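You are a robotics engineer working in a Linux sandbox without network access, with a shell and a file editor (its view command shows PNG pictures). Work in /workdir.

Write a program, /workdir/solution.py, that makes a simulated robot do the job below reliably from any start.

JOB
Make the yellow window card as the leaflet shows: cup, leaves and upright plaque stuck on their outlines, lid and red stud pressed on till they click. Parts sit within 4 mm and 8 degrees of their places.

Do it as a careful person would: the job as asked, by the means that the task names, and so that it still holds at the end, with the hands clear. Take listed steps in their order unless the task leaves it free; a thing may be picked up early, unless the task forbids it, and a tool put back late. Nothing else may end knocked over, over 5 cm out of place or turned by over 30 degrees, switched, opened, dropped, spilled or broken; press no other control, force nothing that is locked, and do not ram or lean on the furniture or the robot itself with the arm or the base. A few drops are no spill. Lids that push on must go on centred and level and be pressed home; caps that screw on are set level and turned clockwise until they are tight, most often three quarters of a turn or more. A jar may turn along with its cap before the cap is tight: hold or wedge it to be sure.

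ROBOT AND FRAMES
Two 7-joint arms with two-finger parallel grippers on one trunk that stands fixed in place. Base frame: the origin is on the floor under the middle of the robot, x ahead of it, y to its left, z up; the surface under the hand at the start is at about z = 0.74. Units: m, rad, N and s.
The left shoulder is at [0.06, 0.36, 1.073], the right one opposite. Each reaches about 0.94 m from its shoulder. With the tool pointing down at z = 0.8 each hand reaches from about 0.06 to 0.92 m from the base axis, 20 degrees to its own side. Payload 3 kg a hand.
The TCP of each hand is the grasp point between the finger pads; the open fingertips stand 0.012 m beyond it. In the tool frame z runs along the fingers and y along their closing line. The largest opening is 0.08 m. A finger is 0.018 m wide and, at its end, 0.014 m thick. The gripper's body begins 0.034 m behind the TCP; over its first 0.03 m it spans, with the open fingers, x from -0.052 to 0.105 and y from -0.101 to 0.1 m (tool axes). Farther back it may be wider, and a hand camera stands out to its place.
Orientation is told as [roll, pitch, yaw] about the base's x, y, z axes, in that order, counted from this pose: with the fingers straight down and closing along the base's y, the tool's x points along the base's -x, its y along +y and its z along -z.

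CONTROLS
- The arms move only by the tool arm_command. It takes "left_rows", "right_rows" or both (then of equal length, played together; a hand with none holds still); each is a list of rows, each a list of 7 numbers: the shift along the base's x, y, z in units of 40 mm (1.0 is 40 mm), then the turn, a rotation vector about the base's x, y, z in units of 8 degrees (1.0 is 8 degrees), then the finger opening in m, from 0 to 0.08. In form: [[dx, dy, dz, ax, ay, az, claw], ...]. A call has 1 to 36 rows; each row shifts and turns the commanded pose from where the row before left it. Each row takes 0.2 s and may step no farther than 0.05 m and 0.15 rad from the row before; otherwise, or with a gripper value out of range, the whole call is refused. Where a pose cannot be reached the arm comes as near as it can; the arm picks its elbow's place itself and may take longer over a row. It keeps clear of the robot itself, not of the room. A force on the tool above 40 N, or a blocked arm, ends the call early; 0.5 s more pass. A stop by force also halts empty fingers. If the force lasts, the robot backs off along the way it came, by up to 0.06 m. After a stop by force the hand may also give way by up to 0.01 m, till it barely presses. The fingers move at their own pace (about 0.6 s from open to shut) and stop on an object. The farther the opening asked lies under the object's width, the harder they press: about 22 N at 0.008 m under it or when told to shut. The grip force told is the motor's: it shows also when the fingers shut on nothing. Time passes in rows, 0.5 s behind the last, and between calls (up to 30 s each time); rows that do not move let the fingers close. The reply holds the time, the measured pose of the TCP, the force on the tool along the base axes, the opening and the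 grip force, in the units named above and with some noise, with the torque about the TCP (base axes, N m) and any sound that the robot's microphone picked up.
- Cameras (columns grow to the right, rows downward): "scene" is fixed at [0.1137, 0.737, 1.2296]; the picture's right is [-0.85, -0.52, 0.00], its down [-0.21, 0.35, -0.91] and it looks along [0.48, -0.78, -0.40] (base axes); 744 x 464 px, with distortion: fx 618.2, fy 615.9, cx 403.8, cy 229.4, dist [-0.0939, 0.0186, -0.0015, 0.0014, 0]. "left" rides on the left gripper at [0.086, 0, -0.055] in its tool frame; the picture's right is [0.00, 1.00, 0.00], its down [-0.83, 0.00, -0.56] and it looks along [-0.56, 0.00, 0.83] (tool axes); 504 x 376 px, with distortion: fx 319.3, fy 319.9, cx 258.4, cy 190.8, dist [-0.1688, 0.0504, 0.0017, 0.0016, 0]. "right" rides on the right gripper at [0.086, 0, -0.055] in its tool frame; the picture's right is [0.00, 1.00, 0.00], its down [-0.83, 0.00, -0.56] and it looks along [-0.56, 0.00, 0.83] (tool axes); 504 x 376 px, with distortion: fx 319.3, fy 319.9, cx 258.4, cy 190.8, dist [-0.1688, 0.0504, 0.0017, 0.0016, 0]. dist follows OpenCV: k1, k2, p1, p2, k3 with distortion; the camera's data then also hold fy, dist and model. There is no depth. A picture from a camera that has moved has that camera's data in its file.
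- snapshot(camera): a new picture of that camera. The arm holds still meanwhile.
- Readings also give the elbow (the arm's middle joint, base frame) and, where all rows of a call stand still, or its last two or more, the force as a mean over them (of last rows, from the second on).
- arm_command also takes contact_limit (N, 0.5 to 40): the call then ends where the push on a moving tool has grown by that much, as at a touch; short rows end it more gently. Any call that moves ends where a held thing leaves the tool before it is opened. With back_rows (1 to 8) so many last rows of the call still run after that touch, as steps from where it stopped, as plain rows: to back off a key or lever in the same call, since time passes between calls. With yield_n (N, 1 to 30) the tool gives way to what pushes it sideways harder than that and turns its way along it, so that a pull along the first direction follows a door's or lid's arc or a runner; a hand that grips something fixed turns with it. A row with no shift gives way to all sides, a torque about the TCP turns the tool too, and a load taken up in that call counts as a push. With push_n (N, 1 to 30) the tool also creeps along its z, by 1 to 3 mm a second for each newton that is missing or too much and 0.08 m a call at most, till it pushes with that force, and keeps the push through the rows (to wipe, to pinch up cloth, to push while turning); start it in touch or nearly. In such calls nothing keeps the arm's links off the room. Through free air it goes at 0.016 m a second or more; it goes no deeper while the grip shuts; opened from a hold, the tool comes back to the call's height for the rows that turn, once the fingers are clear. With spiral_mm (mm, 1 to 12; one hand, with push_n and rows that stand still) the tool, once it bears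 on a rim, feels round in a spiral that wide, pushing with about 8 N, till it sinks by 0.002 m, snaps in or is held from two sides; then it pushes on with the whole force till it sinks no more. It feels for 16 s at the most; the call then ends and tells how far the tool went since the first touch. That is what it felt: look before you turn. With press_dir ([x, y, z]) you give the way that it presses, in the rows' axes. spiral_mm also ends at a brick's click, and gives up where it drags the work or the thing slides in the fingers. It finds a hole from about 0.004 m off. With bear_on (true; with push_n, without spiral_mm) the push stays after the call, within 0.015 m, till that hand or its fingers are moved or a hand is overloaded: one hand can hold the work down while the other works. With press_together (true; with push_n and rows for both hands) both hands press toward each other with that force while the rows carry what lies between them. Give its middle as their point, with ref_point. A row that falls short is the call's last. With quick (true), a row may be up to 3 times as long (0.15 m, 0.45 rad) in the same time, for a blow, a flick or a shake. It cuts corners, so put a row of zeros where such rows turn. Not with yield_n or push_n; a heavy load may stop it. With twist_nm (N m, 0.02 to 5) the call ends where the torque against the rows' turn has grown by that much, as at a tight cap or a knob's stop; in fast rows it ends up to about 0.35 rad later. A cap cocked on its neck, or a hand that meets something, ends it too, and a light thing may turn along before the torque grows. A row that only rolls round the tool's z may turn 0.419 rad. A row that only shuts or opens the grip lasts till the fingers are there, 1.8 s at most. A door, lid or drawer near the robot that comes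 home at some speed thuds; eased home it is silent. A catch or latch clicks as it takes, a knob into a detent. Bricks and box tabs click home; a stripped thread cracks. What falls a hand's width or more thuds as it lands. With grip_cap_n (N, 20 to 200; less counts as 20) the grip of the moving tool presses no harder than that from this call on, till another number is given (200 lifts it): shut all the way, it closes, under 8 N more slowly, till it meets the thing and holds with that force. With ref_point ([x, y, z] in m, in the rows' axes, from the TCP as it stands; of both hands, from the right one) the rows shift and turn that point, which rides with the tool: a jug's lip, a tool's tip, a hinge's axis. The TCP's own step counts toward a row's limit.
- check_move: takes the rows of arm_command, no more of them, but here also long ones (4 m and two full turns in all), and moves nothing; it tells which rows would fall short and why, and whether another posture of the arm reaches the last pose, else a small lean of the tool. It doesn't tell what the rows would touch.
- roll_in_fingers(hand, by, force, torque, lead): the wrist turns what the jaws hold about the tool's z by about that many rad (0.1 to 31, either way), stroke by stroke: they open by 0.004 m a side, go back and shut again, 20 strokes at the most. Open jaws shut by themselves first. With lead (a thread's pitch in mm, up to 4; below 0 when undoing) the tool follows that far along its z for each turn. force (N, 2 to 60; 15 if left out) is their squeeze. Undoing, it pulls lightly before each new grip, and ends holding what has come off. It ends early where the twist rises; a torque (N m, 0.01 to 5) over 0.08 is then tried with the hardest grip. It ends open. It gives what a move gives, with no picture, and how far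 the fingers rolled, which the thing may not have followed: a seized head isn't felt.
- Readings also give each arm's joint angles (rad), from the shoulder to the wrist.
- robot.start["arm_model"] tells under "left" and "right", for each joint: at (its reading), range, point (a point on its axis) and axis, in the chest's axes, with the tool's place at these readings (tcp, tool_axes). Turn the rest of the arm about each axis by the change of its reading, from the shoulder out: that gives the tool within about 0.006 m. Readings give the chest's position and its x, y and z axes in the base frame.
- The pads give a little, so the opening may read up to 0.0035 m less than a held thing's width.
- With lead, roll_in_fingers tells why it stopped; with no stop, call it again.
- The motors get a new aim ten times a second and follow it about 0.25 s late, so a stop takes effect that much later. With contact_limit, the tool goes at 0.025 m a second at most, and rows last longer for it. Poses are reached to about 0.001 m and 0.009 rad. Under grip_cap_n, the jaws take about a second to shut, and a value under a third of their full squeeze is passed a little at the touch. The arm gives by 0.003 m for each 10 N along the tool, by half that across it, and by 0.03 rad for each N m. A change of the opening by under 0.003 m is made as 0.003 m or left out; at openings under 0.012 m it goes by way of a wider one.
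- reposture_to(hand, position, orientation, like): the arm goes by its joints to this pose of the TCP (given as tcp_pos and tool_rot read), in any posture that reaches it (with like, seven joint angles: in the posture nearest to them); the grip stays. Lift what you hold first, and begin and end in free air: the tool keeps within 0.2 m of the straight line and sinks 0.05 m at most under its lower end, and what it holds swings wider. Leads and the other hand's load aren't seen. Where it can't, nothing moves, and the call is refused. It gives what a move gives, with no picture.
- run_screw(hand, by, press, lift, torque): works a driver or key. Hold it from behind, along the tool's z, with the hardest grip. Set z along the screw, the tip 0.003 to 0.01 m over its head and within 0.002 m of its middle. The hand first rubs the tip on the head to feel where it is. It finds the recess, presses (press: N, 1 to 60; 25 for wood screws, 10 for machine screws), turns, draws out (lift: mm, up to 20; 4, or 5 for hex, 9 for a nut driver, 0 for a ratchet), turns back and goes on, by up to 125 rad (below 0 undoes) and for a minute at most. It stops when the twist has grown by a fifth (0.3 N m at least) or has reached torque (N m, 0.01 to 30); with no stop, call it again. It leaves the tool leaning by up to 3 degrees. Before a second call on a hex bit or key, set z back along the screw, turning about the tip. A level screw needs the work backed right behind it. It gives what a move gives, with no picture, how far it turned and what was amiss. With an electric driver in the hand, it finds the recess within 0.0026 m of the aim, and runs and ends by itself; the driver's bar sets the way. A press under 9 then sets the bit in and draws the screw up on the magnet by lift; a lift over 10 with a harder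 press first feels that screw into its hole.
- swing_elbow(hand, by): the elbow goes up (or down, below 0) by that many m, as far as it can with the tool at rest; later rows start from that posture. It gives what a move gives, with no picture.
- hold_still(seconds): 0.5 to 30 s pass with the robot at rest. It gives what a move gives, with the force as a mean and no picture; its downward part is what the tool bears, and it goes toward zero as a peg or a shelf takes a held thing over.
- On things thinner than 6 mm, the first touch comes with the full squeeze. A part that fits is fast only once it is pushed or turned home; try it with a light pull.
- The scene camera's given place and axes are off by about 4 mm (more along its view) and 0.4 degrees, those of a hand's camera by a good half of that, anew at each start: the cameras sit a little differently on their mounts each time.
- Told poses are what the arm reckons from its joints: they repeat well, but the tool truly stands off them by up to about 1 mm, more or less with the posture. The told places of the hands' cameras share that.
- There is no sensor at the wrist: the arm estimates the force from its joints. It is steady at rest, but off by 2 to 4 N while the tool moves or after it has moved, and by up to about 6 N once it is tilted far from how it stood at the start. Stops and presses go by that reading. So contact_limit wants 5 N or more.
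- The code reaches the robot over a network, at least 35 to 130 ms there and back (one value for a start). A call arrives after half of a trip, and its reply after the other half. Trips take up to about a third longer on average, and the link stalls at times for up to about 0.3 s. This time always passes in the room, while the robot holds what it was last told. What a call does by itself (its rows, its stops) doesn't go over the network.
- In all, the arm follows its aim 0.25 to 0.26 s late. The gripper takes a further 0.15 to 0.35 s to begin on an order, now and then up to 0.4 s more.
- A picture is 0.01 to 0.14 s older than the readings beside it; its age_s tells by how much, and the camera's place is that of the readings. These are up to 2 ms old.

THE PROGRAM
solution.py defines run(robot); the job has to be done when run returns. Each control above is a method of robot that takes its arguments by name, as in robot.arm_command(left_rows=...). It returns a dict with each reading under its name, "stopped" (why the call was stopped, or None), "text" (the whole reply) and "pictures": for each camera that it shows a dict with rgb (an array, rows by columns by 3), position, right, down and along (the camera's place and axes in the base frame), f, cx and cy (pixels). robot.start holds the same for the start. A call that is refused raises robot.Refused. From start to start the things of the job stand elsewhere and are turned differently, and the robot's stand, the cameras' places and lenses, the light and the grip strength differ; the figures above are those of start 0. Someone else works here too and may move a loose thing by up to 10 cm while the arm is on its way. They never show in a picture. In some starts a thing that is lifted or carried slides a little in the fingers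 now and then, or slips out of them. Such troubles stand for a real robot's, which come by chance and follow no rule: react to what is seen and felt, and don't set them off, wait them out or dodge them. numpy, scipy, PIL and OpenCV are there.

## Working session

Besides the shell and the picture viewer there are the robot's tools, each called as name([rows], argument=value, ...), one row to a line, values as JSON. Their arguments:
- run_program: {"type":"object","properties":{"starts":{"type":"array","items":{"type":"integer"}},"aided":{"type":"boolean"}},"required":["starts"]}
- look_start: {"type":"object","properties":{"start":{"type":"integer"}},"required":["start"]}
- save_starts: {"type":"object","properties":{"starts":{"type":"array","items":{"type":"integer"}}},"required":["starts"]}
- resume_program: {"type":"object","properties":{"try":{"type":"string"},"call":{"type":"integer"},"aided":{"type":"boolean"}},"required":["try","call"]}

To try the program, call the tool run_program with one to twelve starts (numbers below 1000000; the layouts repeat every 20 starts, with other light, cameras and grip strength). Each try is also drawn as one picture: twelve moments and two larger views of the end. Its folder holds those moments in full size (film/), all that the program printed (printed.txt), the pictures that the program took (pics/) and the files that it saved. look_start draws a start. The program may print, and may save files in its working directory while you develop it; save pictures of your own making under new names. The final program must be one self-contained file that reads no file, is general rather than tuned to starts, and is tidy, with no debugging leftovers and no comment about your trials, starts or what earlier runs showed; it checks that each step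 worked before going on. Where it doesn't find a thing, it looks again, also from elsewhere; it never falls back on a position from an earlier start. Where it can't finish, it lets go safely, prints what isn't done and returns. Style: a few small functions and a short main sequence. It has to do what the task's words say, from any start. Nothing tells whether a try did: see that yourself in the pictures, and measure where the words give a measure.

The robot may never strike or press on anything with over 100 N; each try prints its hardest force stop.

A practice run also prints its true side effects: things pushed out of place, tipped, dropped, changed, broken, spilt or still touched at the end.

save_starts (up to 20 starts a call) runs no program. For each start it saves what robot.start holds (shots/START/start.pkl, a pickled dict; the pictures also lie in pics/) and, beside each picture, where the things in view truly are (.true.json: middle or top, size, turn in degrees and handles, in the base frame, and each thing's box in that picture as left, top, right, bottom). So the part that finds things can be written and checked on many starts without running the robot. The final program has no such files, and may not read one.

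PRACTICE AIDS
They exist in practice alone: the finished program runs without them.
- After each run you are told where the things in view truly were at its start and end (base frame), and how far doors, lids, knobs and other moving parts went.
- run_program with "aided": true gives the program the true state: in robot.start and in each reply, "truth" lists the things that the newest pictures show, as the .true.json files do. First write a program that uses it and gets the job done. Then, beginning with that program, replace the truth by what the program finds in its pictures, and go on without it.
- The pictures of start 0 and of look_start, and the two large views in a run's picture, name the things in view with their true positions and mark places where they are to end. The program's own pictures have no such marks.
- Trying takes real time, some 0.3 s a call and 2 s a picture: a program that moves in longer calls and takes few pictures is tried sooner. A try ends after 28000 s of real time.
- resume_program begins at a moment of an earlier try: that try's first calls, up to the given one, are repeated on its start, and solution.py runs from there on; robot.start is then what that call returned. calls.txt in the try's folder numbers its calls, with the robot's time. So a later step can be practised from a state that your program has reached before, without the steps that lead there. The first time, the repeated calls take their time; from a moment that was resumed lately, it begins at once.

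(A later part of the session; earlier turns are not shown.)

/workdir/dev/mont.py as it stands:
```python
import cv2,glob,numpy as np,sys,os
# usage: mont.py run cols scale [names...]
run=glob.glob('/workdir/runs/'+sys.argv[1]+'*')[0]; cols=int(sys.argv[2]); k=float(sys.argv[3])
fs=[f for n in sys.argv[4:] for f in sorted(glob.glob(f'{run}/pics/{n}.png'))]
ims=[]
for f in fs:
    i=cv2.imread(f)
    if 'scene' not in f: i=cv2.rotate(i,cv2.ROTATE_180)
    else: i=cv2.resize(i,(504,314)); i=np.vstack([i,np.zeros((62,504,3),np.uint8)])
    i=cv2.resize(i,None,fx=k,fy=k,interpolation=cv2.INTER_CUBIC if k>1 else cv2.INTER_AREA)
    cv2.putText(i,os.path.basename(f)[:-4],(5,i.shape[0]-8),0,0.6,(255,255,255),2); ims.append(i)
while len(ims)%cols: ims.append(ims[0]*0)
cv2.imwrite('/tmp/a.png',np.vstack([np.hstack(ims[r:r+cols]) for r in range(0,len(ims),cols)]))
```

View /tmp/a.png

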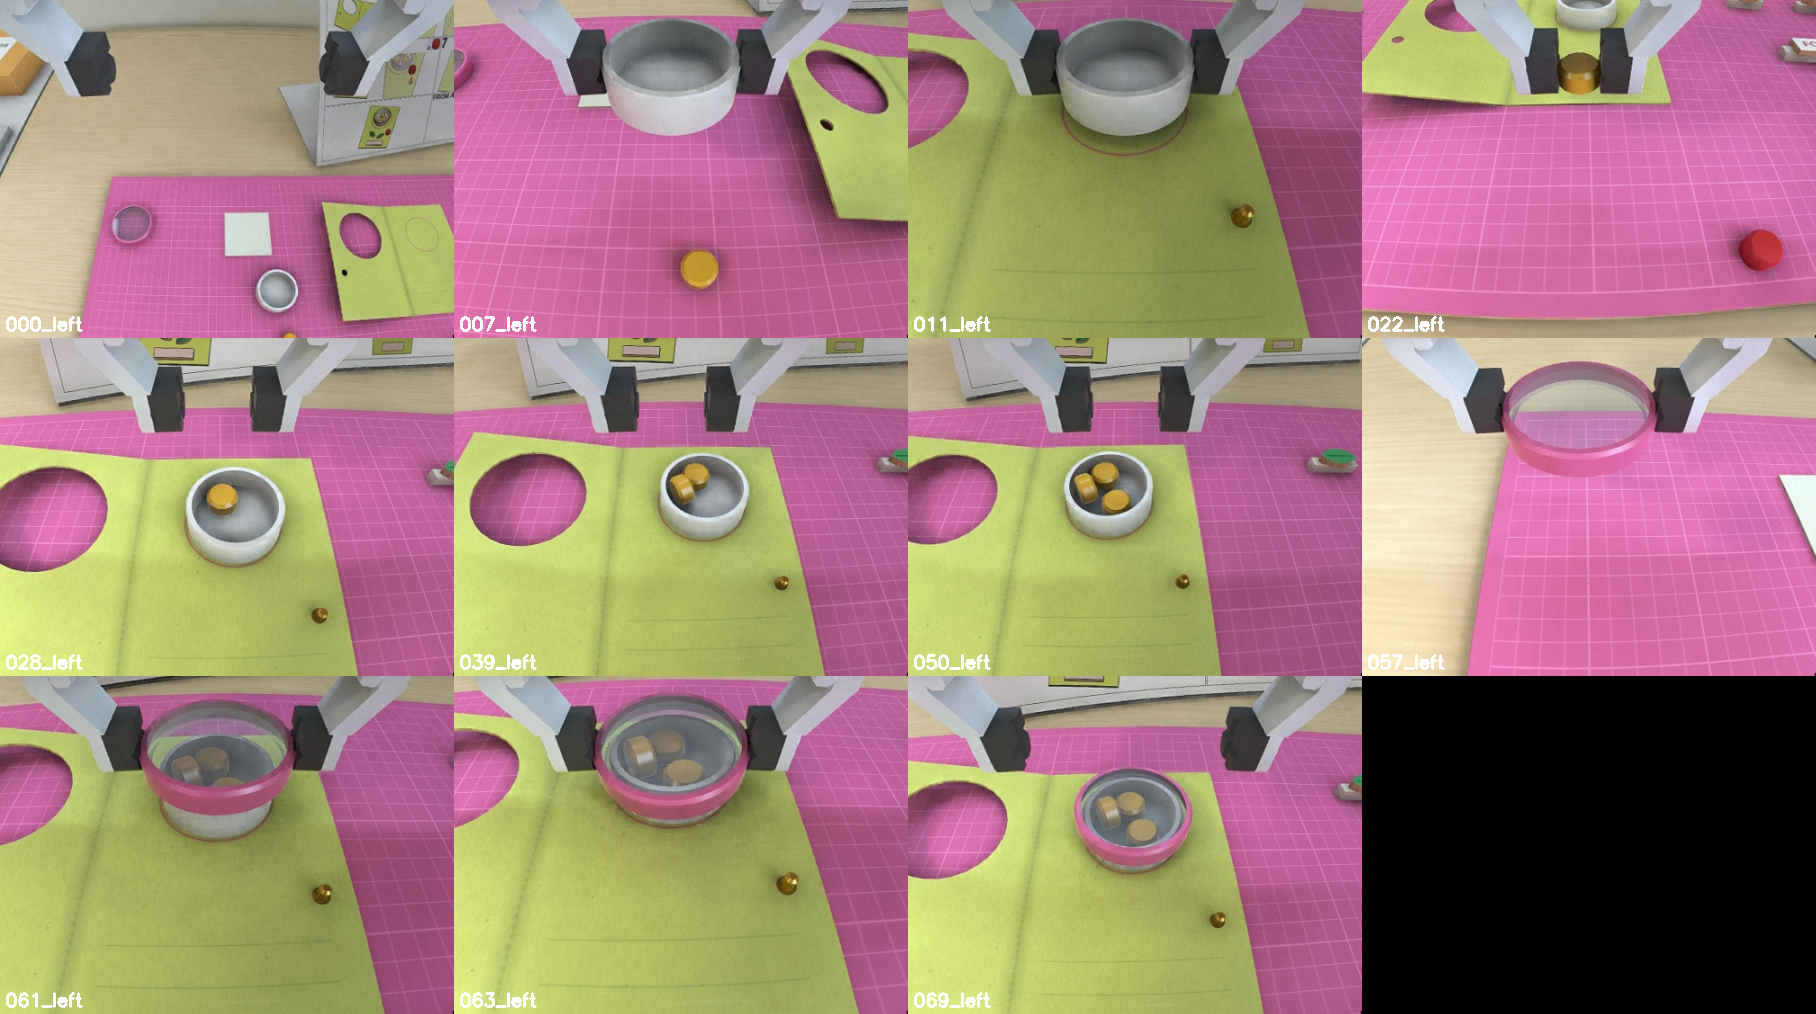

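```bash
cd /workdir; cat > dev/base.py <<'E'
import numpy as np, cv2, pickle
from scipy.spatial.transform import Rotation as Rot
np.set_printoptions(precision=4,suppress=True,linewidth=200)
R0=np.diag([-1.,1.,-1.])
rad=np.radians
def rpy(r=0,p=0,y=0): return Rot.from_euler('xyz',[r,p,y]).as_matrix()@R0
class Arm:
    def __init__(s,robot,side):
        s.r=robot; s.side=side; s.upd(robot.start); s.w=s.width if robot.start[side+'_gripper_force']<5 else 0.0
    def upd(s,d):
        s.d=d; s.pos=np.array(d[s.side+'_tcp_pos']); s.rot=rpy(*d[s.side+'_tool_rot']); s.width=d[s.side+'_width']; s.force=np.array(d[s.side+'_wrist_force'])
    def rows(s,poses,w,step=0.04,astep=0.13):
        out=[]; p0,Q=s.pos,s.rot
        for p,R in poses:
            dp=np.array(p)-p0; rv=Rot.from_matrix(R@Q.T).as_rotvec()
            n=max(1,int(np.ceil(max(np.linalg.norm(dp)/step,np.linalg.norm(rv)/astep))))
            out+=[[*(dp/n/0.04),*(rv/n/np.radians(8)),w] for _ in range(n)]; p0,Q=np.array(p),R
        return out
    def send(s,rows,**k):
        for i in range(0,len(rows),36):
            d=s.r.arm_command(**{s.side+'_rows':[[float(x) for x in r] for r in rows[i:i+36]]},**k)
            s.upd(d); extra(d)
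            if d['stopped']: break
        return d
    def path(s,poses,w=None,step=0.04,hold=0,**k):
        s.w=s.w if w is None else w
        d=s.send(s.rows(poses,s.w,step)+[[0,0,0,0,0,0,s.w]]*hold,**k)
        p,R=poses[-1]
        print(s.side,'go',np.round(p,4),'err',np.round((s.pos-p)*1000,1),'ang %.1f'%np.degrees(Rot.from_matrix(R@s.rot.T).magnitude()),'w',s.width,'F',s.force,'STOP' if d['stopped'] else '')
        return d
    def go(s,p=None,R=None,w=None,**k):
        return s.path([(s.pos if p is None else np.array(p,float),s.rot if R is None else R)],w,**k)
    def still(s,n,w=None,**k):
        s.w=s.w if w is None else w
        d=s.send([[0,0,0,0,0,0,s.w]]*n,**k); print(s.side,'still',k,s.pos,'w',s.width,'F',s.force,'grip',d[s.side+'_gripper_force']); return d
    def up(s,h,**k): return s.go(s.pos+[0,0,h],**k)
    def snap(s):
        d=s.r.snapshot(camera=s.side); s.truth=d.get('truth'); return d['pictures'][s.side]
CAM=np.array([0.086,0,-0.055]); ALONG=np.array([-0.5615,0,0.8275])
def view(target,R,dist): return np.array(target)-R@(ALONG*dist+CAM)
def extra(d):
    keep=[l for l in d['text'].split('\n') if not any(l.startswith(k) for k in ('t:','left_','right_','chest','left joints','right joints','stops so far','stopped in row'))]
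    if keep: print('   >>',' | '.join(keep))
def truth(robot,names=None,cam='scene'):
    t=robot.snapshot(camera=cam)['truth']
    for x in t:
        if names and any(n in x['name'] for n in names):
            print('     T',x['name'][-10:],*[f'{k}={v}' for k,v in x.items() if k in('centre','yaw','tilt','now','foot_top_z','pivot')])
    return t
E
cat > dev/e2.py <<'E'
def pick(A,p,w0,w1,yaw=0,z=0.765):
    R=rpy(0,0,yaw)
    A.go([p[0],p[1],0.82],R,w0)
    A.go([p[0],p[1],z],R,step=0.015,hold=1)
    A.still(2,w=w1,grip_cap_n=20)
    A.up(0.05,step=0.015)
def run(robot):
    L=Arm(robot,'left'); Rr=Arm(robot,'right'); R=rpy()
    Rr.go([0.45,-0.42,1.0])
    ring=[0.65,-0.085]
    pick(L,[0.584,0.134],0.07,0.0)
    L.go([*ring,0.82],R); L.go([*ring,0.775],R,step=0.015)
    L.go([*ring,0.76],R,step=0.003,contact_limit=6)
    L.still(8,push_n=12)
    L.still(2,w=0.07); L.up(0.05)
    truth(robot,['cup','card'])
    for k,b in enumerate([[0.506,-0.082],[0.529,0.123],[0.472,0.286]]):
        pick(L,b,0.035,0.0,z=0.766)
        a=k*2*np.pi/3; q=np.array(ring)+0.011*np.array([np.cos(a),np.sin(a)])
        L.go([*q,0.82],R); L.go([*q,0.7808],R,step=0.015,hold=1); L.still(2,w=0.025); L.up(0.05)
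    L.snap()
    truth(robot,['cup','card','bead'])
    pick(L,[0.67,0.319],0.075,0.0,z=0.7635)
    L.go([*ring,0.82],R); L.go([*ring,0.787],R,step=0.015)
    L.go([*ring,0.76],R,step=0.003,contact_limit=6); L.snap()
    truth(robot,['cup','lid'])
    d=L.still(12,push_n=25); print(d.keys())
    truth(robot,['cup','lid'])
    L.still(2,w=0.075); L.up(0.07); L.snap()
    truth(robot,['cup','lid','card','bead'])
E
cat dev/base.py dev/e2.py > solution.py
```

```text
(no output)
```

run_program(starts=[0], aided=true)

```text
start 0: the program ran to its end; ended at 79 s after 53 calls; force stops 0; side effects: none; picture: runs/006_start0/film.png
truly, at the start (base frame, m): yellow window card middle [0.62, -0.085, 0.754], turned -90.0 degrees; shaker cup middle [0.584, 0.134, 0.758], turned -61.0 degrees; gold shaker bead middle [0.506, -0.082, 0.754], turned -30.0 degrees; gold shaker bead middle [0.529, 0.123, 0.754], turned -92.0 degrees; gold shaker bead middle [0.472, 0.286, 0.754], turned 14.0 degrees; stick-on leaf middle [0.68, -0.235, 0.761], turned -90.0 degrees; stick-on leaf middle [0.68, -0.305, 0.761], turned -90.0 degrees; stick-on plaque middle [0.6, -0.27, 0.761], turned -90.0 degrees; shaker lid middle [0.67, 0.319, 0.755], turned 59.0 degrees; red press stud middle [0.453, -0.159, 0.755], turned 50.0 degrees; yellow window card cover middle [0.611, 0.014, 0.76], turned to 11.0 degrees (shut 180.0, open 0.0); pink project board middle [0.59, -0.035, 0.749], turned -90.0 degrees; window card leaflet middle [0.905, -0.137, 0.873], turned -79.0 degrees
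truly, at the end (base frame, m): yellow window card middle [0.622, -0.095, 0.754], turned -91.0 degrees; shaker cup middle [0.652, -0.096, 0.76], turned -61.0 degrees; gold shaker bead middle [0.662, -0.095, 0.759], turned -32.0 degrees; gold shaker bead middle [0.645, -0.087, 0.759], turned -93.0 degrees; gold shaker bead middle [0.543, 0.293, 0.754], turned 30.0 degrees; stick-on leaf middle [0.68, -0.235, 0.761], turned -90.0 degrees; stick-on leaf middle [0.68, -0.305, 0.761], turned -90.0 degrees; stick-on plaque middle [0.6, -0.27, 0.761], turned -90.0 degrees; shaker lid middle [0.652, -0.096, 0.765], turned 57.0 degrees; red press stud middle [0.453, -0.159, 0.755], turned 50.0 degrees; pink project board middle [0.59, -0.035, 0.749], turned -90.0 degrees; yellow window card cover middle [0.615, 0.004, 0.761], turned to 12.1 degrees (shut 180.0, open 0.0); window card leaflet middle [0.905, -0.137, 0.873], turned -79.0 degrees
truly, parts that move: yellow window card cover turns from 180 (shut) to 0 (open) degrees: 11 at the start, 11 to 12.8 on the way, 12.1 at the end
137, 0.873] yaw=-79.0 tilt=0 foot_top_z=[0.74, 1.005]
left go [0.67  0.319 0.82 ] err [0.  0.4 0.1] ang 0.3 w 0.0752 F [ 2.  -0.7  0.4] 
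left go [0.67   0.319  0.7635] err [-0.4 -0.4 -0.1] ang 0.2 w 0.0752 F [2.7 2.1 0.3] 
left still {'grip_cap_n': 20} [0.6697 0.3187 0.7635] w 0.0545 F [2.7 2.1 0.3] grip 21.6
left go [0.6697 0.3187 0.8135] err [-0.7  0.1  0. ] ang 0.1 w 0.0545 F [ 0.6  0.2 -0.1] 
left go [ 0.65  -0.085  0.82 ] err [ 0.9 -0.2 -0.1] ang 0.2 w 0.0545 F [ 0.5  0.7 -0.9] 
left go [ 0.65  -0.085  0.787] err [ 0.2  0.6 -0.2] ang 0.2 w 0.0545 F [1.6 0.8 0.3] 
left go [ 0.65  -0.085  0.76 ] err [ 0.8 -0.9 14.8] ang 0.2 w 0.0545 F [ 1.9 -1.6  1.7] STOP
     T shaker cup centre=[0.651, -0.086, 0.759] yaw=-60.0 tilt=0 foot_top_z=[0.751, 0.768]
     T shaker lid centre=[0.651, -0.086, 0.766] yaw=59.0 tilt=1 foot_top_z=[0.761, 0.772]
   >> heard: snap
left still {'push_n': 25} [ 0.6524 -0.087   0.7729] w 0.0545 F [-1.5  1.6 24.7] grip 22.2
dict_keys(['stopped', 'text', 't', 'left_tcp_pos', 'left_tool_rot', 'left_wrist_force', 'left_mean force', 'left_wrist_torque', 'left_width', 'left_gripper_force', 'left_joint angles', 'left_elbow', 'right_tcp_pos', 'right_tool_rot', 'right_wrist_force', 'right_mean force', 'right_wrist_torque', 'right_width', 'right_gripper_force', 'right_joint angles', 'right_elbow', "left joints allow a turn about the tool's z of", 'chest position', 'chest axes', 'heard', 'truth', 'pictures'])
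     T shaker cup centre=[0.652, -0.087, 0.759] yaw=-60.0 tilt=0 foot_top_z=[0.751, 0.767]
     T shaker lid centre=[0.652, -0.087, 0.765] yaw=58.0 tilt=0 foot_top_z=[0.76, 0.77]
left still {} [ 0.652 -0.087  0.773] w 0.0746 F [ 0.5  0.3 -0.1] grip 0.0
left go [ 0.652 -0.087  0.843] err [ -2.6   2.  -15. ] ang 0.9 w 0.0746 F [ 2.2 -0.4  1.7] 
     T indow card centre=[0.622, -0.095, 0.754] yaw=-91.0 tilt=0 foot_top_z=[0.75, 0.758]
     T shaker cup centre=[0.652, -0.096, 0.76] yaw=-61.0 tilt=0 foot_top_z=[0.751, 0.768]
     T haker bead centre=[0.662, -0.095, 0.759] yaw=-32.0 tilt=0 foot_top_z=[0.754, 0.764]
     T haker bead centre=[0.645, -0.087, 0.759] yaw=-93.0 tilt=0 foot_top_z=[0.755, 0.764]
     T haker bead centre=[0.543, 0.293, 0.754] yaw=30.0 tilt=0 foot_top_z=[0.75, 0.759]
     T shaker lid centre=[0.652, -0.096, 0.765] yaw=57.0 tilt=0 foot_top_z=[0.76, 0.77]
     T card cover centre=[0.615, 0.004, 0.761] pivot=[0.623, -0.045, 0.751] now=12.1
     T rd leaflet centre=[0.905, -0.137, 0.873] yaw=-79.0 tilt=0 foot_top_z=[0.74, 1.005]
```

```bash
cd /workdir; cut -c1-200 runs/006_start0/printed.txt | sed -n '7,52p'; tail -12 runs/006_start0/calls.txt; python3 dev/mont.py 006 3 1 '0[1-9]*_left'
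```

```text
left go [ 0.65  -0.085  0.775] err [ 0.1 -0.9 -0.6] ang 0.2 w 0.0475 F [ 2.3 -1.   1. ] 
left go [ 0.65  -0.085  0.76 ] err [ 0.7 -0.2  6.2] ang 0.3 w 0.0475 F [ 1.5 -1.2  1.4] STOP
left still {'push_n': 12} [ 0.6511 -0.0855  0.7662] w 0.0475 F [-1.2  0.3 11.5] grip 21.9
left still {} [ 0.651  -0.0854  0.7662] w 0.0703 F [ 1.5 -1.2  0.7] grip 0.1
left go [ 0.651  -0.0854  0.8162] err [-0.7  1.1 -6.8] ang 0.1 w 0.0703 F [-0.3 -1.7  0.4] 
     T indow card centre=[0.621, -0.085, 0.754] yaw=-90.0 tilt=0 foot_top_z=[0.75, 0.758]
     T shaker cup centre=[0.651, -0.085, 0.76] yaw=-60.0 tilt=0 foot_top_z=[0.751, 0.768]
     T card cover centre=[0.612, 0.014, 0.76] pivot=[0.62, -0.035, 0.751] now=11.0
     T rd leaflet centre=[0.905, -0.137, 0.873] yaw=-79.0 tilt=0 foot_top_z=[0.74, 1.005]
left go [ 0.506 -0.082  0.82 ] err [-0.7 -0.2 -0.6] ang 0.2 w 0.0353 F [ 0.8 -0.1  2.1] 
left go [ 0.506 -0.082  0.766] err [ 1.1 -0.8  0.7] ang 0.3 w 0.0353 F [ 2.  -1.6  1.5] 
left still {'grip_cap_n': 20} [ 0.5071 -0.0827  0.7667] w 0.0145 F [ 2.  -1.6  1.5] grip 21.9
left go [ 0.5071 -0.0827  0.8167] err [-0.8 -0.1  0.1] ang 0.1 w 0.0145 F [ 1.6  0.7 -1.3] 
left go [ 0.661 -0.085  0.82 ] err [ 0.5 -0.3  0.5] ang 0.3 w 0.0145 F [ 1.8 -0.8  1.4] 
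left go [ 0.661  -0.085   0.7808] err [ 0.5  0.3 -0.5] ang 0.3 w 0.0145 F [2.  0.4 2.4] 
left still {} [ 0.6616 -0.0846  0.7803] w 0.0248 F [2.1 0.4 2.3] grip 0.0
left go [ 0.6616 -0.0846  0.8303] err [-0.7  0.4  0.2] ang 0.0 w 0.0248 F [ 1.7 -0.5  0.1] 
left go [0.529 0.123 0.82 ] err [ 0.2 -1.   0. ] ang 0.2 w 0.0347 F [ 1.1 -0.8  2. ] 
left go [0.529 0.123 0.766] err [0.3 0.6 0. ] ang 0.3 w 0.0347 F [ 2.1 -1.   2.6] 
left still {'grip_cap_n': 20} [0.5293 0.1236 0.766 ] w 0.0145 F [ 2.3 -0.5  2.1] grip 22.1
left go [0.5293 0.1236 0.816 ] err [-0.1  0.6  0.2] ang 0.0 w 0.0145 F [ 2.8 -0.7 -0.2] 
left go [ 0.6445 -0.0755  0.82  ] err [0.7 0.1 0.4] ang 0.4 w 0.0145 F [2.3 1.1 0. ] 
left go [ 0.6445 -0.0755  0.7808] err [-0.9 -0.5 -0.6] ang 0.3 w 0.0145 F [ 1.1 -0.4 -1. ] 
left still {} [ 0.6435 -0.076   0.7802] w 0.0244 F [ 1.2 -0.5 -0.9] grip 0.0
left go [ 0.6435 -0.076   0.8302] err [ 0.   0.4 -0.9] ang 0.1 w 0.0244 F [ 0.9 -0.4 -0.6] 
left go [0.472 0.286 0.82 ] err [ 0.  -0.7  1.8] ang 0.3 w 0.0356 F [2.  0.3 1.7] 
left go [0.472 0.286 0.766] err [ 0.2  0.5 -0.3] ang 0.3 w 0.0356 F [ 1.1 -0.1  0.2] 
left still {'grip_cap_n': 20} [0.4722 0.2865 0.7657] w 0.0 F [ 1.2 -0.1  0.1] grip 17.0
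left go [0.4722 0.2865 0.8157] err [-0.5 -0.3  0.2] ang 0.0 w 0.0 F [2.2 0.5 0.6] 
left go [ 0.6445 -0.0945  0.82  ] err [ 0.9  0.6 -0.1] ang 0.3 w 0.0 F [-0.1 -0.7  1. ] 
left go [ 0.6445 -0.0945  0.7808] err [-0.7 -0.2  0.6] ang 0.2 w 0.0 F [2.1 0.4 1. ] 
left still {} [ 0.6437 -0.0946  0.7814] w 0.0251 F [1.3 0.2 1.3] grip 0.1
left go [ 0.6437 -0.0946  0.8314] err [ 0.6  0.4 -0.5] ang 0.1 w 0.0251 F [ 1.5  1.9 -0.1] 
     T indow card centre=[0.62, -0.085, 0.754] yaw=-90.0 tilt=0 foot_top_z=[0.75, 0.758]
     T shaker cup centre=[0.65, -0.085, 0.76] yaw=-60.0 tilt=0 foot_top_z=[0.751, 0.768]
     T haker bead centre=[0.661, -0.085, 0.759] yaw=-30.0 tilt=0 foot_top_z=[0.754, 0.764]
     T haker bead centre=[0.643, -0.076, 0.759] yaw=-92.0 tilt=0 foot_top_z=[0.755, 0.764]
     T haker bead centre=[0.543, 0.293, 0.754] yaw=30.0 tilt=0 foot_top_z=[0.75, 0.759]
     T card cover centre=[0.612, 0.014, 0.76] pivot=[0.62, -0.035, 0.751] now=11.0
     T rd leaflet centre=[0.905, -0.137, 0.873] yaw=-79.0 tilt=0 foot_top_z=[0.74, 1.005]
left go [0.67  0.319 0.82 ] err [0.  0.4 0.1] ang 0.3 w 0.0752 F [ 2.  -0.7  0.4] 
left go [0.67   0.319  0.7635] err [-0.4 -0.4 -0.1] ang 0.2 w 0.0752 F [2.7 2.1 0.3] 
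left still {'grip_cap_n': 20} [0.6697 0.3187 0.7635] w 0.0545 F [2.7 2.1 0.3] grip 21.6
left go [0.6697 0.3187 0.8135] err [-0.7  0.1  0. ] ang 0.1 w 0.0545 F [ 0.6  0.2 -0.1] 
left go [ 0.65  -0.085  0.82 ] err [ 0.9 -0.2 -0.1] ang 0.2 w 0.0545 F [ 0.5  0.7 -0.9] 
left go [ 0.65  -0.085  0.787] err [ 0.2  0.6 -0.2] ang 0.2 w 0.0545 F [1.6 0.8 0.3] 
42 65.8 s arm_command
43 68.6 s arm_command
44 69.9 s arm_command
45 71.9 s arm_command
46 72.0 s snapshot
47 72.1 s snapshot
48 75.2 s arm_command
49 75.3 s snapshot
50 77.4 s arm_command
51 78.4 s arm_command
52 78.5 s snapshot
53 78.6 s snapshot
```

View /tmp/a.png

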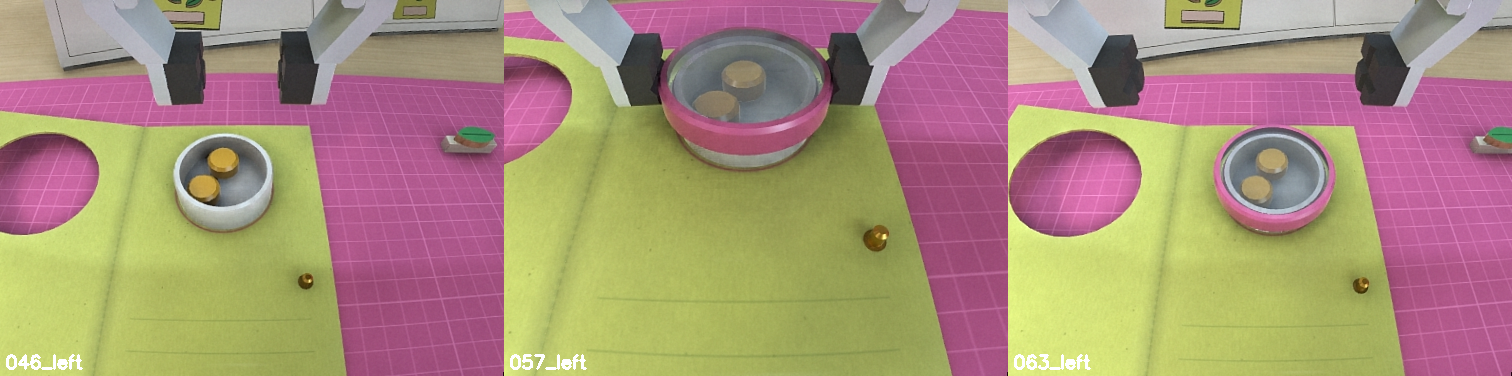

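```bash
cd /workdir; cat > dev/e3.py <<'E'
def run(robot):
    L=Arm(robot,'left'); Rr=Arm(robot,'right')
    t=truth(robot,['window card'])
    card=[x for x in t if x['name']=='yellow window card'][0]
    a=rad(card['yaw']); u=np.array([np.cos(a),np.sin(a),0]); v=np.array([-np.sin(a),np.cos(a),0]); z=np.array([0,0,1.])
    H=np.array([*card['centre'][:2],0.751])-0.05*u
    def R(tilt): 
        zz=u*np.sin(tilt)-z*np.cos(tilt); xx=u*np.cos(tilt)+z*np.sin(tilt)
        return np.c_[xx,np.cross(zz,xx),zz]
    def pose(r,ang,tilt,vv=-0.045):
        Q=R(tilt); corner=H+v*vv+r*(-u*np.cos(ang)+z*np.sin(ang))
        return corner-Q@np.array([0.009,0,0.012]),Q
    T=rad(35)
    L.up(0.03,w=0.0)
    p,Q=pose(0.115,rad(6.5),T)
    L.go(p+[0,0,0.06],Q); L.go(p+[0,0,0.02],Q); L.go(p,Q,step=0.01,contact_limit=6); L.snap(); truth(robot,['window card'])
    L.go(*pose(0.096,rad(7.6),T),step=0.005); L.snap(); truth(robot,['window card'])
    L.path([pose(0.096,rad(k),T) for k in (12,16,20,25,30)],step=0.01); L.snap(); truth(robot,['window card'])
    L.path([pose(0.09,rad(k),T) for k in (36,42,48,54,60)],step=0.01); L.snap(); truth(robot,['window card'])
    L.path([pose(0.088,rad(k),T) for k in range(66,121,6)],step=0.01); L.snap(); truth(robot,['window card'])
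    L.path([pose(0.088,rad(k),T) for k in range(114,59,-6)],step=0.01); L.snap(); truth(robot,['window card'])
E
cat dev/base.py dev/e3.py > solution.py
```

```text
(no output)
```

resume_program(try="006_start0", call=51, aided=true)

```text
start 0: the program ran to its end; ended at 98 s after 22 calls; force stops 0; side effects: none; picture: runs/007_start0/film.png
truly, at the start (base frame, m): yellow window card middle [0.62, -0.085, 0.754], turned -90.0 degrees; shaker cup middle [0.584, 0.134, 0.758], turned -61.0 degrees; gold shaker bead middle [0.506, -0.082, 0.754], turned -30.0 degrees; gold shaker bead middle [0.529, 0.123, 0.754], turned -92.0 degrees; gold shaker bead middle [0.472, 0.286, 0.754], turned 14.0 degrees; stick-on leaf middle [0.68, -0.235, 0.761], turned -90.0 degrees; stick-on leaf middle [0.68, -0.305, 0.761], turned -90.0 degrees; stick-on plaque middle [0.6, -0.27, 0.761], turned -90.0 degrees; shaker lid middle [0.67, 0.319, 0.755], turned 59.0 degrees; red press stud middle [0.453, -0.159, 0.755], turned 50.0 degrees; yellow window card cover middle [0.611, 0.014, 0.76], turned to 11.0 degrees (shut 180.0, open 0.0); pink project board middle [0.59, -0.035, 0.749], turned -90.0 degrees; window card leaflet middle [0.905, -0.137, 0.873], turned -79.0 degrees
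truly, at the end (base frame, m): yellow window card middle [0.627, -0.119, 0.754], turned -87.0 degrees; shaker cup middle [0.657, -0.118, 0.76], turned -57.0 degrees; gold shaker bead middle [0.667, -0.117, 0.759], turned -28.0 degrees; gold shaker bead middle [0.649, -0.11, 0.759], turned -89.0 degrees; gold shaker bead middle [0.543, 0.293, 0.754], turned 30.0 degrees; stick-on leaf middle [0.68, -0.235, 0.761], turned -90.0 degrees; stick-on leaf middle [0.68, -0.305, 0.761], turned -90.0 degrees; stick-on plaque middle [0.6, -0.27, 0.761], turned -90.0 degrees; shaker lid middle [0.657, -0.118, 0.765], turned 61.0 degrees; red press stud middle [0.453, -0.159, 0.755], turned 50.0 degrees; yellow window card cover middle [0.613, -0.021, 0.76], turned to 11.2 degrees (shut 180.0, open 0.0); pink project board middle [0.59, -0.035, 0.749], turned -90.0 degrees; window card leaflet middle [0.905, -0.137, 0.873], turned -79.0 degrees
truly, parts that move: yellow window card cover turns from 180 (shut) to 0 (open) degrees: 11 at the start, 11 to 13.9 on the way, 11.2 at the end
=[0.615, 0.004, 0.761] pivot=[0.623, -0.045, 0.751] now=12.1
     T rd leaflet centre=[0.905, -0.137, 0.873] yaw=-79.0 tilt=0 foot_top_z=[0.74, 1.005]
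left go [ 0.6492 -0.0849  0.8579] err [ 1.  -0.6  0.5] ang 0.1 w 0.0 F [0.  0.1 0.2] 
left go [0.5801 0.0843 0.8287] err [-0.9  0.3  0. ] ang 0.3 w 0.0 F [1.6 0.  1.1] 
left go [0.5801 0.0843 0.7887] err [ 0.5  0.4 -0.2] ang 0.2 w 0.0 F [ 1.8 -0.6  1.8] 
left go [0.5801 0.0843 0.7687] err [ 0.1  0.1 -0.5] ang 0.3 w 0.0 F [0.  0.  1.8] 
     T indow card centre=[0.622, -0.095, 0.754] yaw=-91.0 tilt=0 foot_top_z=[0.75, 0.758]
     T card cover centre=[0.615, 0.004, 0.761] pivot=[0.623, -0.045, 0.751] now=12.1
     T rd leaflet centre=[0.905, -0.137, 0.873] yaw=-79.0 tilt=0 foot_top_z=[0.74, 1.005]
left go [0.5798 0.0652 0.7684] err [ 0.  -0.6  0.8] ang 0.4 w 0.0 F [1.2 1.2 1. ] 
     T indow card centre=[0.622, -0.095, 0.754] yaw=-91.0 tilt=0 foot_top_z=[0.75, 0.758]
     T card cover centre=[0.615, 0.004, 0.761] pivot=[0.623, -0.045, 0.751] now=12.1
     T rd leaflet centre=[0.905, -0.137, 0.873] yaw=-79.0 tilt=0 foot_top_z=[0.74, 1.005]
left go [0.5796 0.0532 0.8037] err [ 0.3  0.1 -1. ] ang 0.4 w 0.0 F [0.6 1.8 1.3] 
     T indow card centre=[0.624, -0.104, 0.76] yaw=-90.0 tilt=7 foot_top_z=[0.75, 0.771]
     T card cover centre=[0.615, -0.007, 0.782] pivot=[0.624, -0.054, 0.764] now=13.9
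     T rd leaflet centre=[0.905, -0.137, 0.873] yaw=-79.0 tilt=0 foot_top_z=[0.74, 1.005]
left go [0.5789 0.015  0.8336] err [-0.1  0.8 -0. ] ang 0.3 w 0.0 F [1.4 0.4 1.5] 
     T indow card centre=[0.627, -0.119, 0.754] yaw=-87.0 tilt=0 foot_top_z=[0.75, 0.758]
     T card cover centre=[0.613, -0.021, 0.76] pivot=[0.624, -0.069, 0.751] now=11.2
     T rd leaflet centre=[0.905, -0.137, 0.873] yaw=-79.0 tilt=0 foot_top_z=[0.74, 1.005]
left go [ 0.5774 -0.074   0.8319] err [-0.8 -0.7 -0.3] ang 0.2 w 0.0 F [ 1.2  1.1 -0.4] 
     T indow card centre=[0.627, -0.119, 0.754] yaw=-87.0 tilt=0 foot_top_z=[0.75, 0.758]
     T card cover centre=[0.613, -0.021, 0.76] pivot=[0.624, -0.069, 0.751] now=11.2
     T rd leaflet centre=[0.905, -0.137, 0.873] yaw=-79.0 tilt=0 foot_top_z=[0.74, 1.005]
left go [0.5789 0.014  0.8319] err [0.8 0.7 0.7] ang 0.3 w 0.0 F [ 0.5 -1.3  1.3] 
     T indow card centre=[0.627, -0.119, 0.754] yaw=-87.0 tilt=0 foot_top_z=[0.75, 0.758]
     T card cover centre=[0.613, -0.021, 0.76] pivot=[0.624, -0.069, 0.751] now=11.2
     T rd leaflet centre=[0.905, -0.137, 0.873] yaw=-79.0 tilt=0 foot_top_z=[0.74, 1.005]
```

```bash
cd /workdir; sed -i "s/if names and any(n in x\['name'\] for n in names):/if names and 'leaflet' not in x['name'] and any(n in x['name'] for n in names):/" dev/base.py; cat > dev/e3.py <<'E'
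def run(robot):
    L=Arm(robot,'left'); Rr=Arm(robot,'right')
    T=lambda:truth(robot,['window card'])
    t=T()
    card=[x for x in t if x['name']=='yellow window card'][0]
    a=rad(card['yaw']); u=np.array([np.cos(a),np.sin(a),0]); v=np.array([-np.sin(a),np.cos(a),0]); z=np.array([0,0,1.])
    C=np.array([*card['centre'][:2],0.751]); H=C-0.05*u
    def R(out,tilt): 
        zz=-out*np.sin(tilt)-z*np.cos(tilt); xx=out*np.cos(tilt)-z*np.sin(tilt)
        return np.c_[xx,np.cross(zz,xx),zz]
    def pose(r,ang,tilt,vv=-0.045):
        Q=R(-u,rad(tilt)); ang=rad(ang); corner=H+v*vv+r*(-u*np.cos(ang)+z*np.sin(ang))
        return corner-Q@np.array([-0.009,0,0.012]),Q
    L.up(0.03,w=0.0)
    p,Q=pose(0.112,4.5,18)
    L.go(p+[0,0,0.08],Q); L.go(p+[0,0,0.02],Q); L.go(p,Q,step=0.01,contact_limit=6); L.snap()
    Q=R(u,rad(10)); p=C+u*0.035-v*0.052-Q@np.array([0.009,0,0.012])
    Rr.go(p+[0,0,0.1],Q,w=0); Rr.go(p+[0,0,0.01],Q); Rr.go(p-[0,0,0.004],Q,step=0.004,contact_limit=5)
    Rr.still(5,push_n=8,bear_on=True,press_dir=[0,0,-1]); Rr.snap(); T()
    L.go(*pose(0.096,5,18),step=0.005); L.snap(); T()
    L.path([pose(0.096,9,20),pose(0.095,15,25),pose(0.094,22,30),pose(0.092,30,35)],step=0.01); L.snap(); T()
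    L.path([pose(0.09,k,35+(k-30)/3) for k in (36,42,48,54,60)],step=0.01); L.snap(); T()
    L.path([pose(0.09,k,35+(k-30)/3) for k in (54,48,42,36,30)],step=0.01); T()
    L.path([pose(0.088,k,min(45,35+(k-30)/3)) for k in range(36,115,6)],step=0.01); L.snap(); Rr.snap(); T()
    L.path([pose(0.088,k,45) for k in range(108,59,-6)],step=0.01); L.snap(); d=robot.hold_still(seconds=1); print(d['right_mean force']); T()
E
cat dev/base.py dev/e3.py > solution.py
```

```text
(no output)
```

resume_program(try="006_start0", call=51, aided=true)

```text
start 0: the program ran to its end; ended at 109 s after 31 calls; force stops 0; side effects: wcard is still touched; wcard cover is still touched; picture: runs/008_start0/film.png
truly, at the start (base frame, m): yellow window card middle [0.62, -0.085, 0.754], turned -90.0 degrees; shaker cup middle [0.584, 0.134, 0.758], turned -61.0 degrees; gold shaker bead middle [0.506, -0.082, 0.754], turned -30.0 degrees; gold shaker bead middle [0.529, 0.123, 0.754], turned -92.0 degrees; gold shaker bead middle [0.472, 0.286, 0.754], turned 14.0 degrees; stick-on leaf middle [0.68, -0.235, 0.761], turned -90.0 degrees; stick-on leaf middle [0.68, -0.305, 0.761], turned -90.0 degrees; stick-on plaque middle [0.6, -0.27, 0.761], turned -90.0 degrees; shaker lid middle [0.67, 0.319, 0.755], turned 59.0 degrees; red press stud middle [0.453, -0.159, 0.755], turned 50.0 degrees; yellow window card cover middle [0.611, 0.014, 0.76], turned to 11.0 degrees (shut 180.0, open 0.0); pink project board middle [0.59, -0.035, 0.749], turned -90.0 degrees; window card leaflet middle [0.905, -0.137, 0.873], turned -79.0 degrees
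truly, at the end (base frame, m): yellow window card middle [0.622, -0.096, 0.754], turned -91.0 degrees; shaker cup middle [0.652, -0.096, 0.76], turned -61.0 degrees; gold shaker bead middle [0.663, -0.096, 0.759], turned -32.0 degrees; gold shaker bead middle [0.645, -0.088, 0.759], turned -93.0 degrees; gold shaker bead middle [0.543, 0.293, 0.754], turned 30.0 degrees; shaker lid middle [0.652, -0.096, 0.765], turned 57.0 degrees; red press stud middle [0.453, -0.159, 0.755], turned 50.0 degrees; yellow window card cover middle [0.615, -0.021, 0.795], turned to 62.0 degrees (shut 180.0, open 0.0); pink project board middle [0.59, -0.035, 0.749], turned -90.0 degrees; window card leaflet middle [0.905, -0.137, 0.873], turned -79.0 degrees
truly, parts that move: yellow window card cover turns from 180 (shut) to 0 (open) degrees: 11 at the start, 11 to 113.6 on the way, 62 at the end
w=12.1
left go [ 0.6492 -0.0849  0.8579] err [ 1.  -0.6  0.5] ang 0.1 w 0.0 F [0.  0.1 0.2] 
left go [0.58   0.0797 0.8484] err [-0.4 -0.2 -0.4] ang 0.3 w 0.0 F [1.7 0.8 0.9] 
left go [0.58   0.0797 0.7884] err [-0.4  0.2 -0.1] ang 0.4 w 0.0 F [ 1.4 -0.6  2. ] 
left go [0.58   0.0797 0.7684] err [-0.  -0.1  0.1] ang 0.4 w 0.0 F [-0.1  0.2  1.8] 
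right go [ 0.5695 -0.1223  0.8644] err [ 0.2 -0.3  0.2] ang 0.3 w 0.0 F [-0.7 -0.6  2.7] 
right go [ 0.5695 -0.1223  0.7744] err [0.5 0.  0.4] ang 0.4 w 0.0 F [0.5 1.8 2.1] 
right go [ 0.5695 -0.1223  0.7604] err [ 0.3 -0.2  4.6] ang 0.2 w 0.0 F [-1.3  2.1  2.5] STOP
right still {'push_n': 8, 'bear_on': True, 'press_dir': [0, 0, -1]} [ 0.5697 -0.1225  0.7649] w 0.0 F [-1.2  2.9  7.8] grip 17.5
     T indow card centre=[0.622, -0.095, 0.754] yaw=-91.0 tilt=0 foot_top_z=[0.75, 0.758]
     T card cover centre=[0.615, 0.004, 0.761] pivot=[0.623, -0.045, 0.752] now=12.1
left go [0.5798 0.0637 0.768 ] err [-0.3  0.4  0.1] ang 0.3 w 0.0 F [0.  0.2 0.6] 
     T indow card centre=[0.622, -0.095, 0.754] yaw=-91.0 tilt=0 foot_top_z=[0.75, 0.758]
     T card cover centre=[0.615, 0.004, 0.761] pivot=[0.623, -0.045, 0.752] now=12.1
left go [0.5795 0.0497 0.8017] err [ 0.2 -0.5  0.1] ang 0.3 w 0.0 F [-0.5  0.8  1.2] 
     T indow card centre=[0.622, -0.095, 0.754] yaw=-91.0 tilt=0 foot_top_z=[0.75, 0.758]
     T card cover centre=[0.615, -0.002, 0.778] pivot=[0.623, -0.045, 0.752] now=33.0
left go [0.5789 0.0156 0.8311] err [ 0.5  0.9 -0.4] ang 0.2 w 0.0 F [1.1 1.  1.6] 
     T indow card centre=[0.622, -0.095, 0.754] yaw=-91.0 tilt=0 foot_top_z=[0.75, 0.758]
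     T card cover centre=[0.615, -0.019, 0.795] pivot=[0.623, -0.045, 0.752] now=60.5
left go [0.5795 0.048  0.8007] err [-0.2 -0.3  0.1] ang 0.0 w 0.0 F [0.8 1.3 2.7] 
     T indow card centre=[0.622, -0.095, 0.754] yaw=-91.0 tilt=0 foot_top_z=[0.75, 0.758]
     T card cover centre=[0.615, -0.003, 0.779] pivot=[0.623, -0.045, 0.752] now=33.6
left go [ 0.5775 -0.0652  0.8335] err [0.9 2.  0.5] ang 0.4 w 0.0 F [2.1 3.6 2.6] 
     T indow card centre=[0.622, -0.096, 0.754] yaw=-91.0 tilt=0 foot_top_z=[0.75, 0.758]
     T card cover centre=[0.614, -0.065, 0.798] pivot=[0.623, -0.046, 0.752] now=113.5
left go [0.5789 0.0146 0.8293] err [-1.3 -2.2 -0.9] ang 0.2 w 0.0 F [ 0.6 -1.6  1.5] 
[-0.81, 1.34, 8.14]
     T indow card centre=[0.622, -0.096, 0.754] yaw=-91.0 tilt=0 foot_top_z=[0.75, 0.758]
     T card cover centre=[0.615, -0.021, 0.795] pivot=[0.623, -0.046, 0.752] now=62.0
```

```bash
cd /workdir; cat > dev/e4.py <<'E'
def run(robot):
    L=Arm(robot,'left'); Rr=Arm(robot,'right'); z=np.array([0,0,1.]); u=np.array([0,-1.,0])
    def R(out,tilt): 
        zz=-out*np.sin(tilt)-z*np.cos(tilt); xx=out*np.cos(tilt)-z*np.sin(tilt)
        return np.c_[xx,np.cross(zz,xx),zz]
    # look at the left hand from the side
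    L.go([0.55,0.1,0.9],rpy(),w=0.0)
    Q=R(u,rad(50)); Rr.go([0.53,-0.25,0.93],Q); Rr.go(view([0.53,0.1,0.97],Q,0.33),Q); Rr.snap()
    L.go([0.55,0.1,0.9],R(-u,0)); Rr.snap()
    Rr.go([0.55,-0.2,0.9],R(u,0),w=0)
    for tl,tr,dx in [(20,0,0),(20,10,0),(20,15,0),(20,0,0.04),(20,0,-0.04),(20,10,-0.04),(40,10,0)]:
        Ql=R(-u,rad(tl)); pl=np.array([0.55,0.0,0.85])-Ql@[0,0,0.012]
        Qr=R(u,rad(tr)); pr=np.array([0.55+dx,-0.16,0.85])-Qr@[0,0,0.012]
        Rr.go(pr,Qr); L.go(pl,Ql)
        c=robot.check_move(right_rows=[[0,0.125,0,0,0,0,0]]*30)
        print(tl,tr,dx,c['text'][:600])
    robot.snapshot(camera='scene')
E
cat dev/base.py dev/e4.py > solution.py
```

```text
(no output)
```

run_program(starts=[0])

```text
start 0: the program ran to its end; ended at 27 s after 29 calls; force stops 0; side effects: none; picture: runs/009_start0/film.png
truly, at the start (base frame, m): yellow window card middle [0.62, -0.085, 0.754], turned -90.0 degrees; shaker cup middle [0.584, 0.134, 0.758], turned -61.0 degrees; gold shaker bead middle [0.506, -0.082, 0.754], turned -30.0 degrees; gold shaker bead middle [0.529, 0.123, 0.754], turned -92.0 degrees; gold shaker bead middle [0.472, 0.286, 0.754], turned 14.0 degrees; stick-on leaf middle [0.68, -0.235, 0.761], turned -90.0 degrees; stick-on leaf middle [0.68, -0.305, 0.761], turned -90.0 degrees; stick-on plaque middle [0.6, -0.27, 0.761], turned -90.0 degrees; shaker lid middle [0.67, 0.319, 0.755], turned 59.0 degrees; red press stud middle [0.453, -0.159, 0.755], turned 50.0 degrees; yellow window card cover middle [0.611, 0.014, 0.76], turned to 11.0 degrees (shut 180.0, open 0.0); pink project board middle [0.59, -0.035, 0.749], turned -90.0 degrees; window card leaflet middle [0.905, -0.137, 0.873],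 turned -79.0 degrees
truly, at the end (base frame, m): yellow window card middle [0.62, -0.085, 0.754], turned -90.0 degrees; shaker cup middle [0.584, 0.134, 0.758], turned -61.0 degrees; gold shaker bead middle [0.506, -0.082, 0.754], turned -30.0 degrees; gold shaker bead middle [0.529, 0.123, 0.754], turned -92.0 degrees; gold shaker bead middle [0.472, 0.286, 0.754], turned 14.0 degrees; shaker lid middle [0.67, 0.319, 0.755], turned 59.0 degrees; red press stud middle [0.453, -0.159, 0.755], turned 50.0 degrees; yellow window card cover middle [0.611, 0.014, 0.76], turned to 11.0 degrees (shut 180.0, open 0.0); pink project board middle [0.59, -0.035, 0.749], turned -90.0 degrees; window card leaflet middle [0.905, -0.137, 0.873], turned -79.0 degrees
truly, parts that move: yellow window card cover turns from 180 (shut) to 0 (open) degrees: 11 at the start, 11 to 11 on the way, 11 at the end
 0.9 ] err [-0.6 -0.5 -0.1] ang 0.3 w 0.0 F [ 0.6 -2.4  1.3] 
right go [ 0.53 -0.25  0.93] err [-0.1 -0.2 -0.2] ang 0.2 w 0.0799 F [-1.4  0.1  3.2] 
right go [ 0.53   -0.1309  1.0341] err [ 0.9 -0.4 -0.1] ang 0.2 w 0.0799 F [0.3 1.3 2.2] 
left go [0.55 0.1  0.9 ] err [-0.1 -0.2 -0.4] ang 0.6 w 0.0 F [0.9 0.2 0.5] 
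right go [ 0.55 -0.2   0.9 ] err [-0.6 -0.5  1. ] ang 0.5 w 0.0 F [1.1 2.1 2.7] 
right go [ 0.55  -0.16   0.862] err [-0.3  1.2 -0.4] ang 0.3 w 0.0 F [0.6 1.  3.5] 
left go [0.55   0.0041 0.8613] err [-0.6  0.1  0.4] ang 0.3 w 0.0 F [1.3 0.1 1.5] 
20 0 0 right hand would fall short: row 25, 26, 27, 28, 29, 30 (row 25: the arm would meet the other arm; short by 0.005 m and 0.0 rad; no clear posture reaches the last pose from here; it does with the tool turned by [0.192, 0.192, 0.0] rad about the base axes)
right go [ 0.55   -0.1621  0.8618] err [ 0.3 -0.2  0.4] ang 0.6 w 0.0 F [-1.   2.1  1.4] 
left go [0.55   0.0041 0.8613] err [ 0.2 -0.2 -0.8] ang 0.2 w 0.0 F [ 1.6 -0.4  0.8] 
20 10 0 every row is in reach
right go [ 0.55   -0.1631  0.8616] err [ 0.3  0.1 -0.2] ang 0.3 w 0.0 F [-0.3  1.3  4.1] 
left go [0.55   0.0041 0.8613] err [ 0.1 -0.   0.5] ang 0.3 w 0.0 F [1.4 0.6 0.3] 
20 15 0 every row is in reach
right go [ 0.59  -0.16   0.862] err [-0.1 -0.4 -0.2] ang 0.2 w 0.0 F [1.7 1.9 1.4] 
left go [0.55   0.0041 0.8613] err [ 0.  -0.2  0.4] ang 0.2 w 0.0 F [2.2 0.4 0.4] 
20 0 0.04 right hand would fall short: row 28, 29, 30 (row 28: the arm would meet the other arm; short by 0.005 m and 0.0 rad; no clear posture reaches the last pose from here; it does with the tool turned by [0.0, 0.262, 0.0] rad about the base axes)
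right go [ 0.51  -0.16   0.862] err [-1.   0.  -0.4] ang 0.3 w 0.0 F [-0.7  0.6  2.1] 
left go [0.55   0.0041 0.8613] err [ 0.2 -0.5  0.1] ang 0.2 w 0.0 F [ 2.6 -0.5  1.3] 
20 0 -0.04 right hand would fall short: row 27, 28, 29, 30 (row 27: the arm would meet the other arm; short by 0.005 m and 0.0 rad; no clear posture reaches the last pose from here; it does with the tool turned by [0.192, 0.192, 0.0] rad about the base axes)
right go [ 0.51   -0.1621  0.8618] err [ 0.5 -0.1  0.8] ang 0.4 w 0.0 F [-0.1  1.5  1.5] 
left go [0.55   0.0041 0.8613] err [ 0.3  0.1 -0.1] ang 0.6 w 0.0 F [ 3.5  0.5 -0.1] 
20 10 -0.04 every row is in reach
right go [ 0.55   -0.1621  0.8618] err [ 0.7 -0.  -0.2] ang 0.3 w 0.0 F [0.4 3.1 0.9] 
left go [0.55   0.0077 0.8592] err [-0.5 -0.1  0.3] ang 0.1 w 0.0 F [ 0.3 -0.4  2.3] 
40 10 0 every row is in reach
```

```bash
cd /workdir; python3 dev/mont.py 009 3 1.3 '00[1-9]_right' '0[1-9]*_scene'; cat runs/009_start0/pics/004_right.json
```

```text
cat: runs/009_start0/pics/004_right.json: No such file or directory
```

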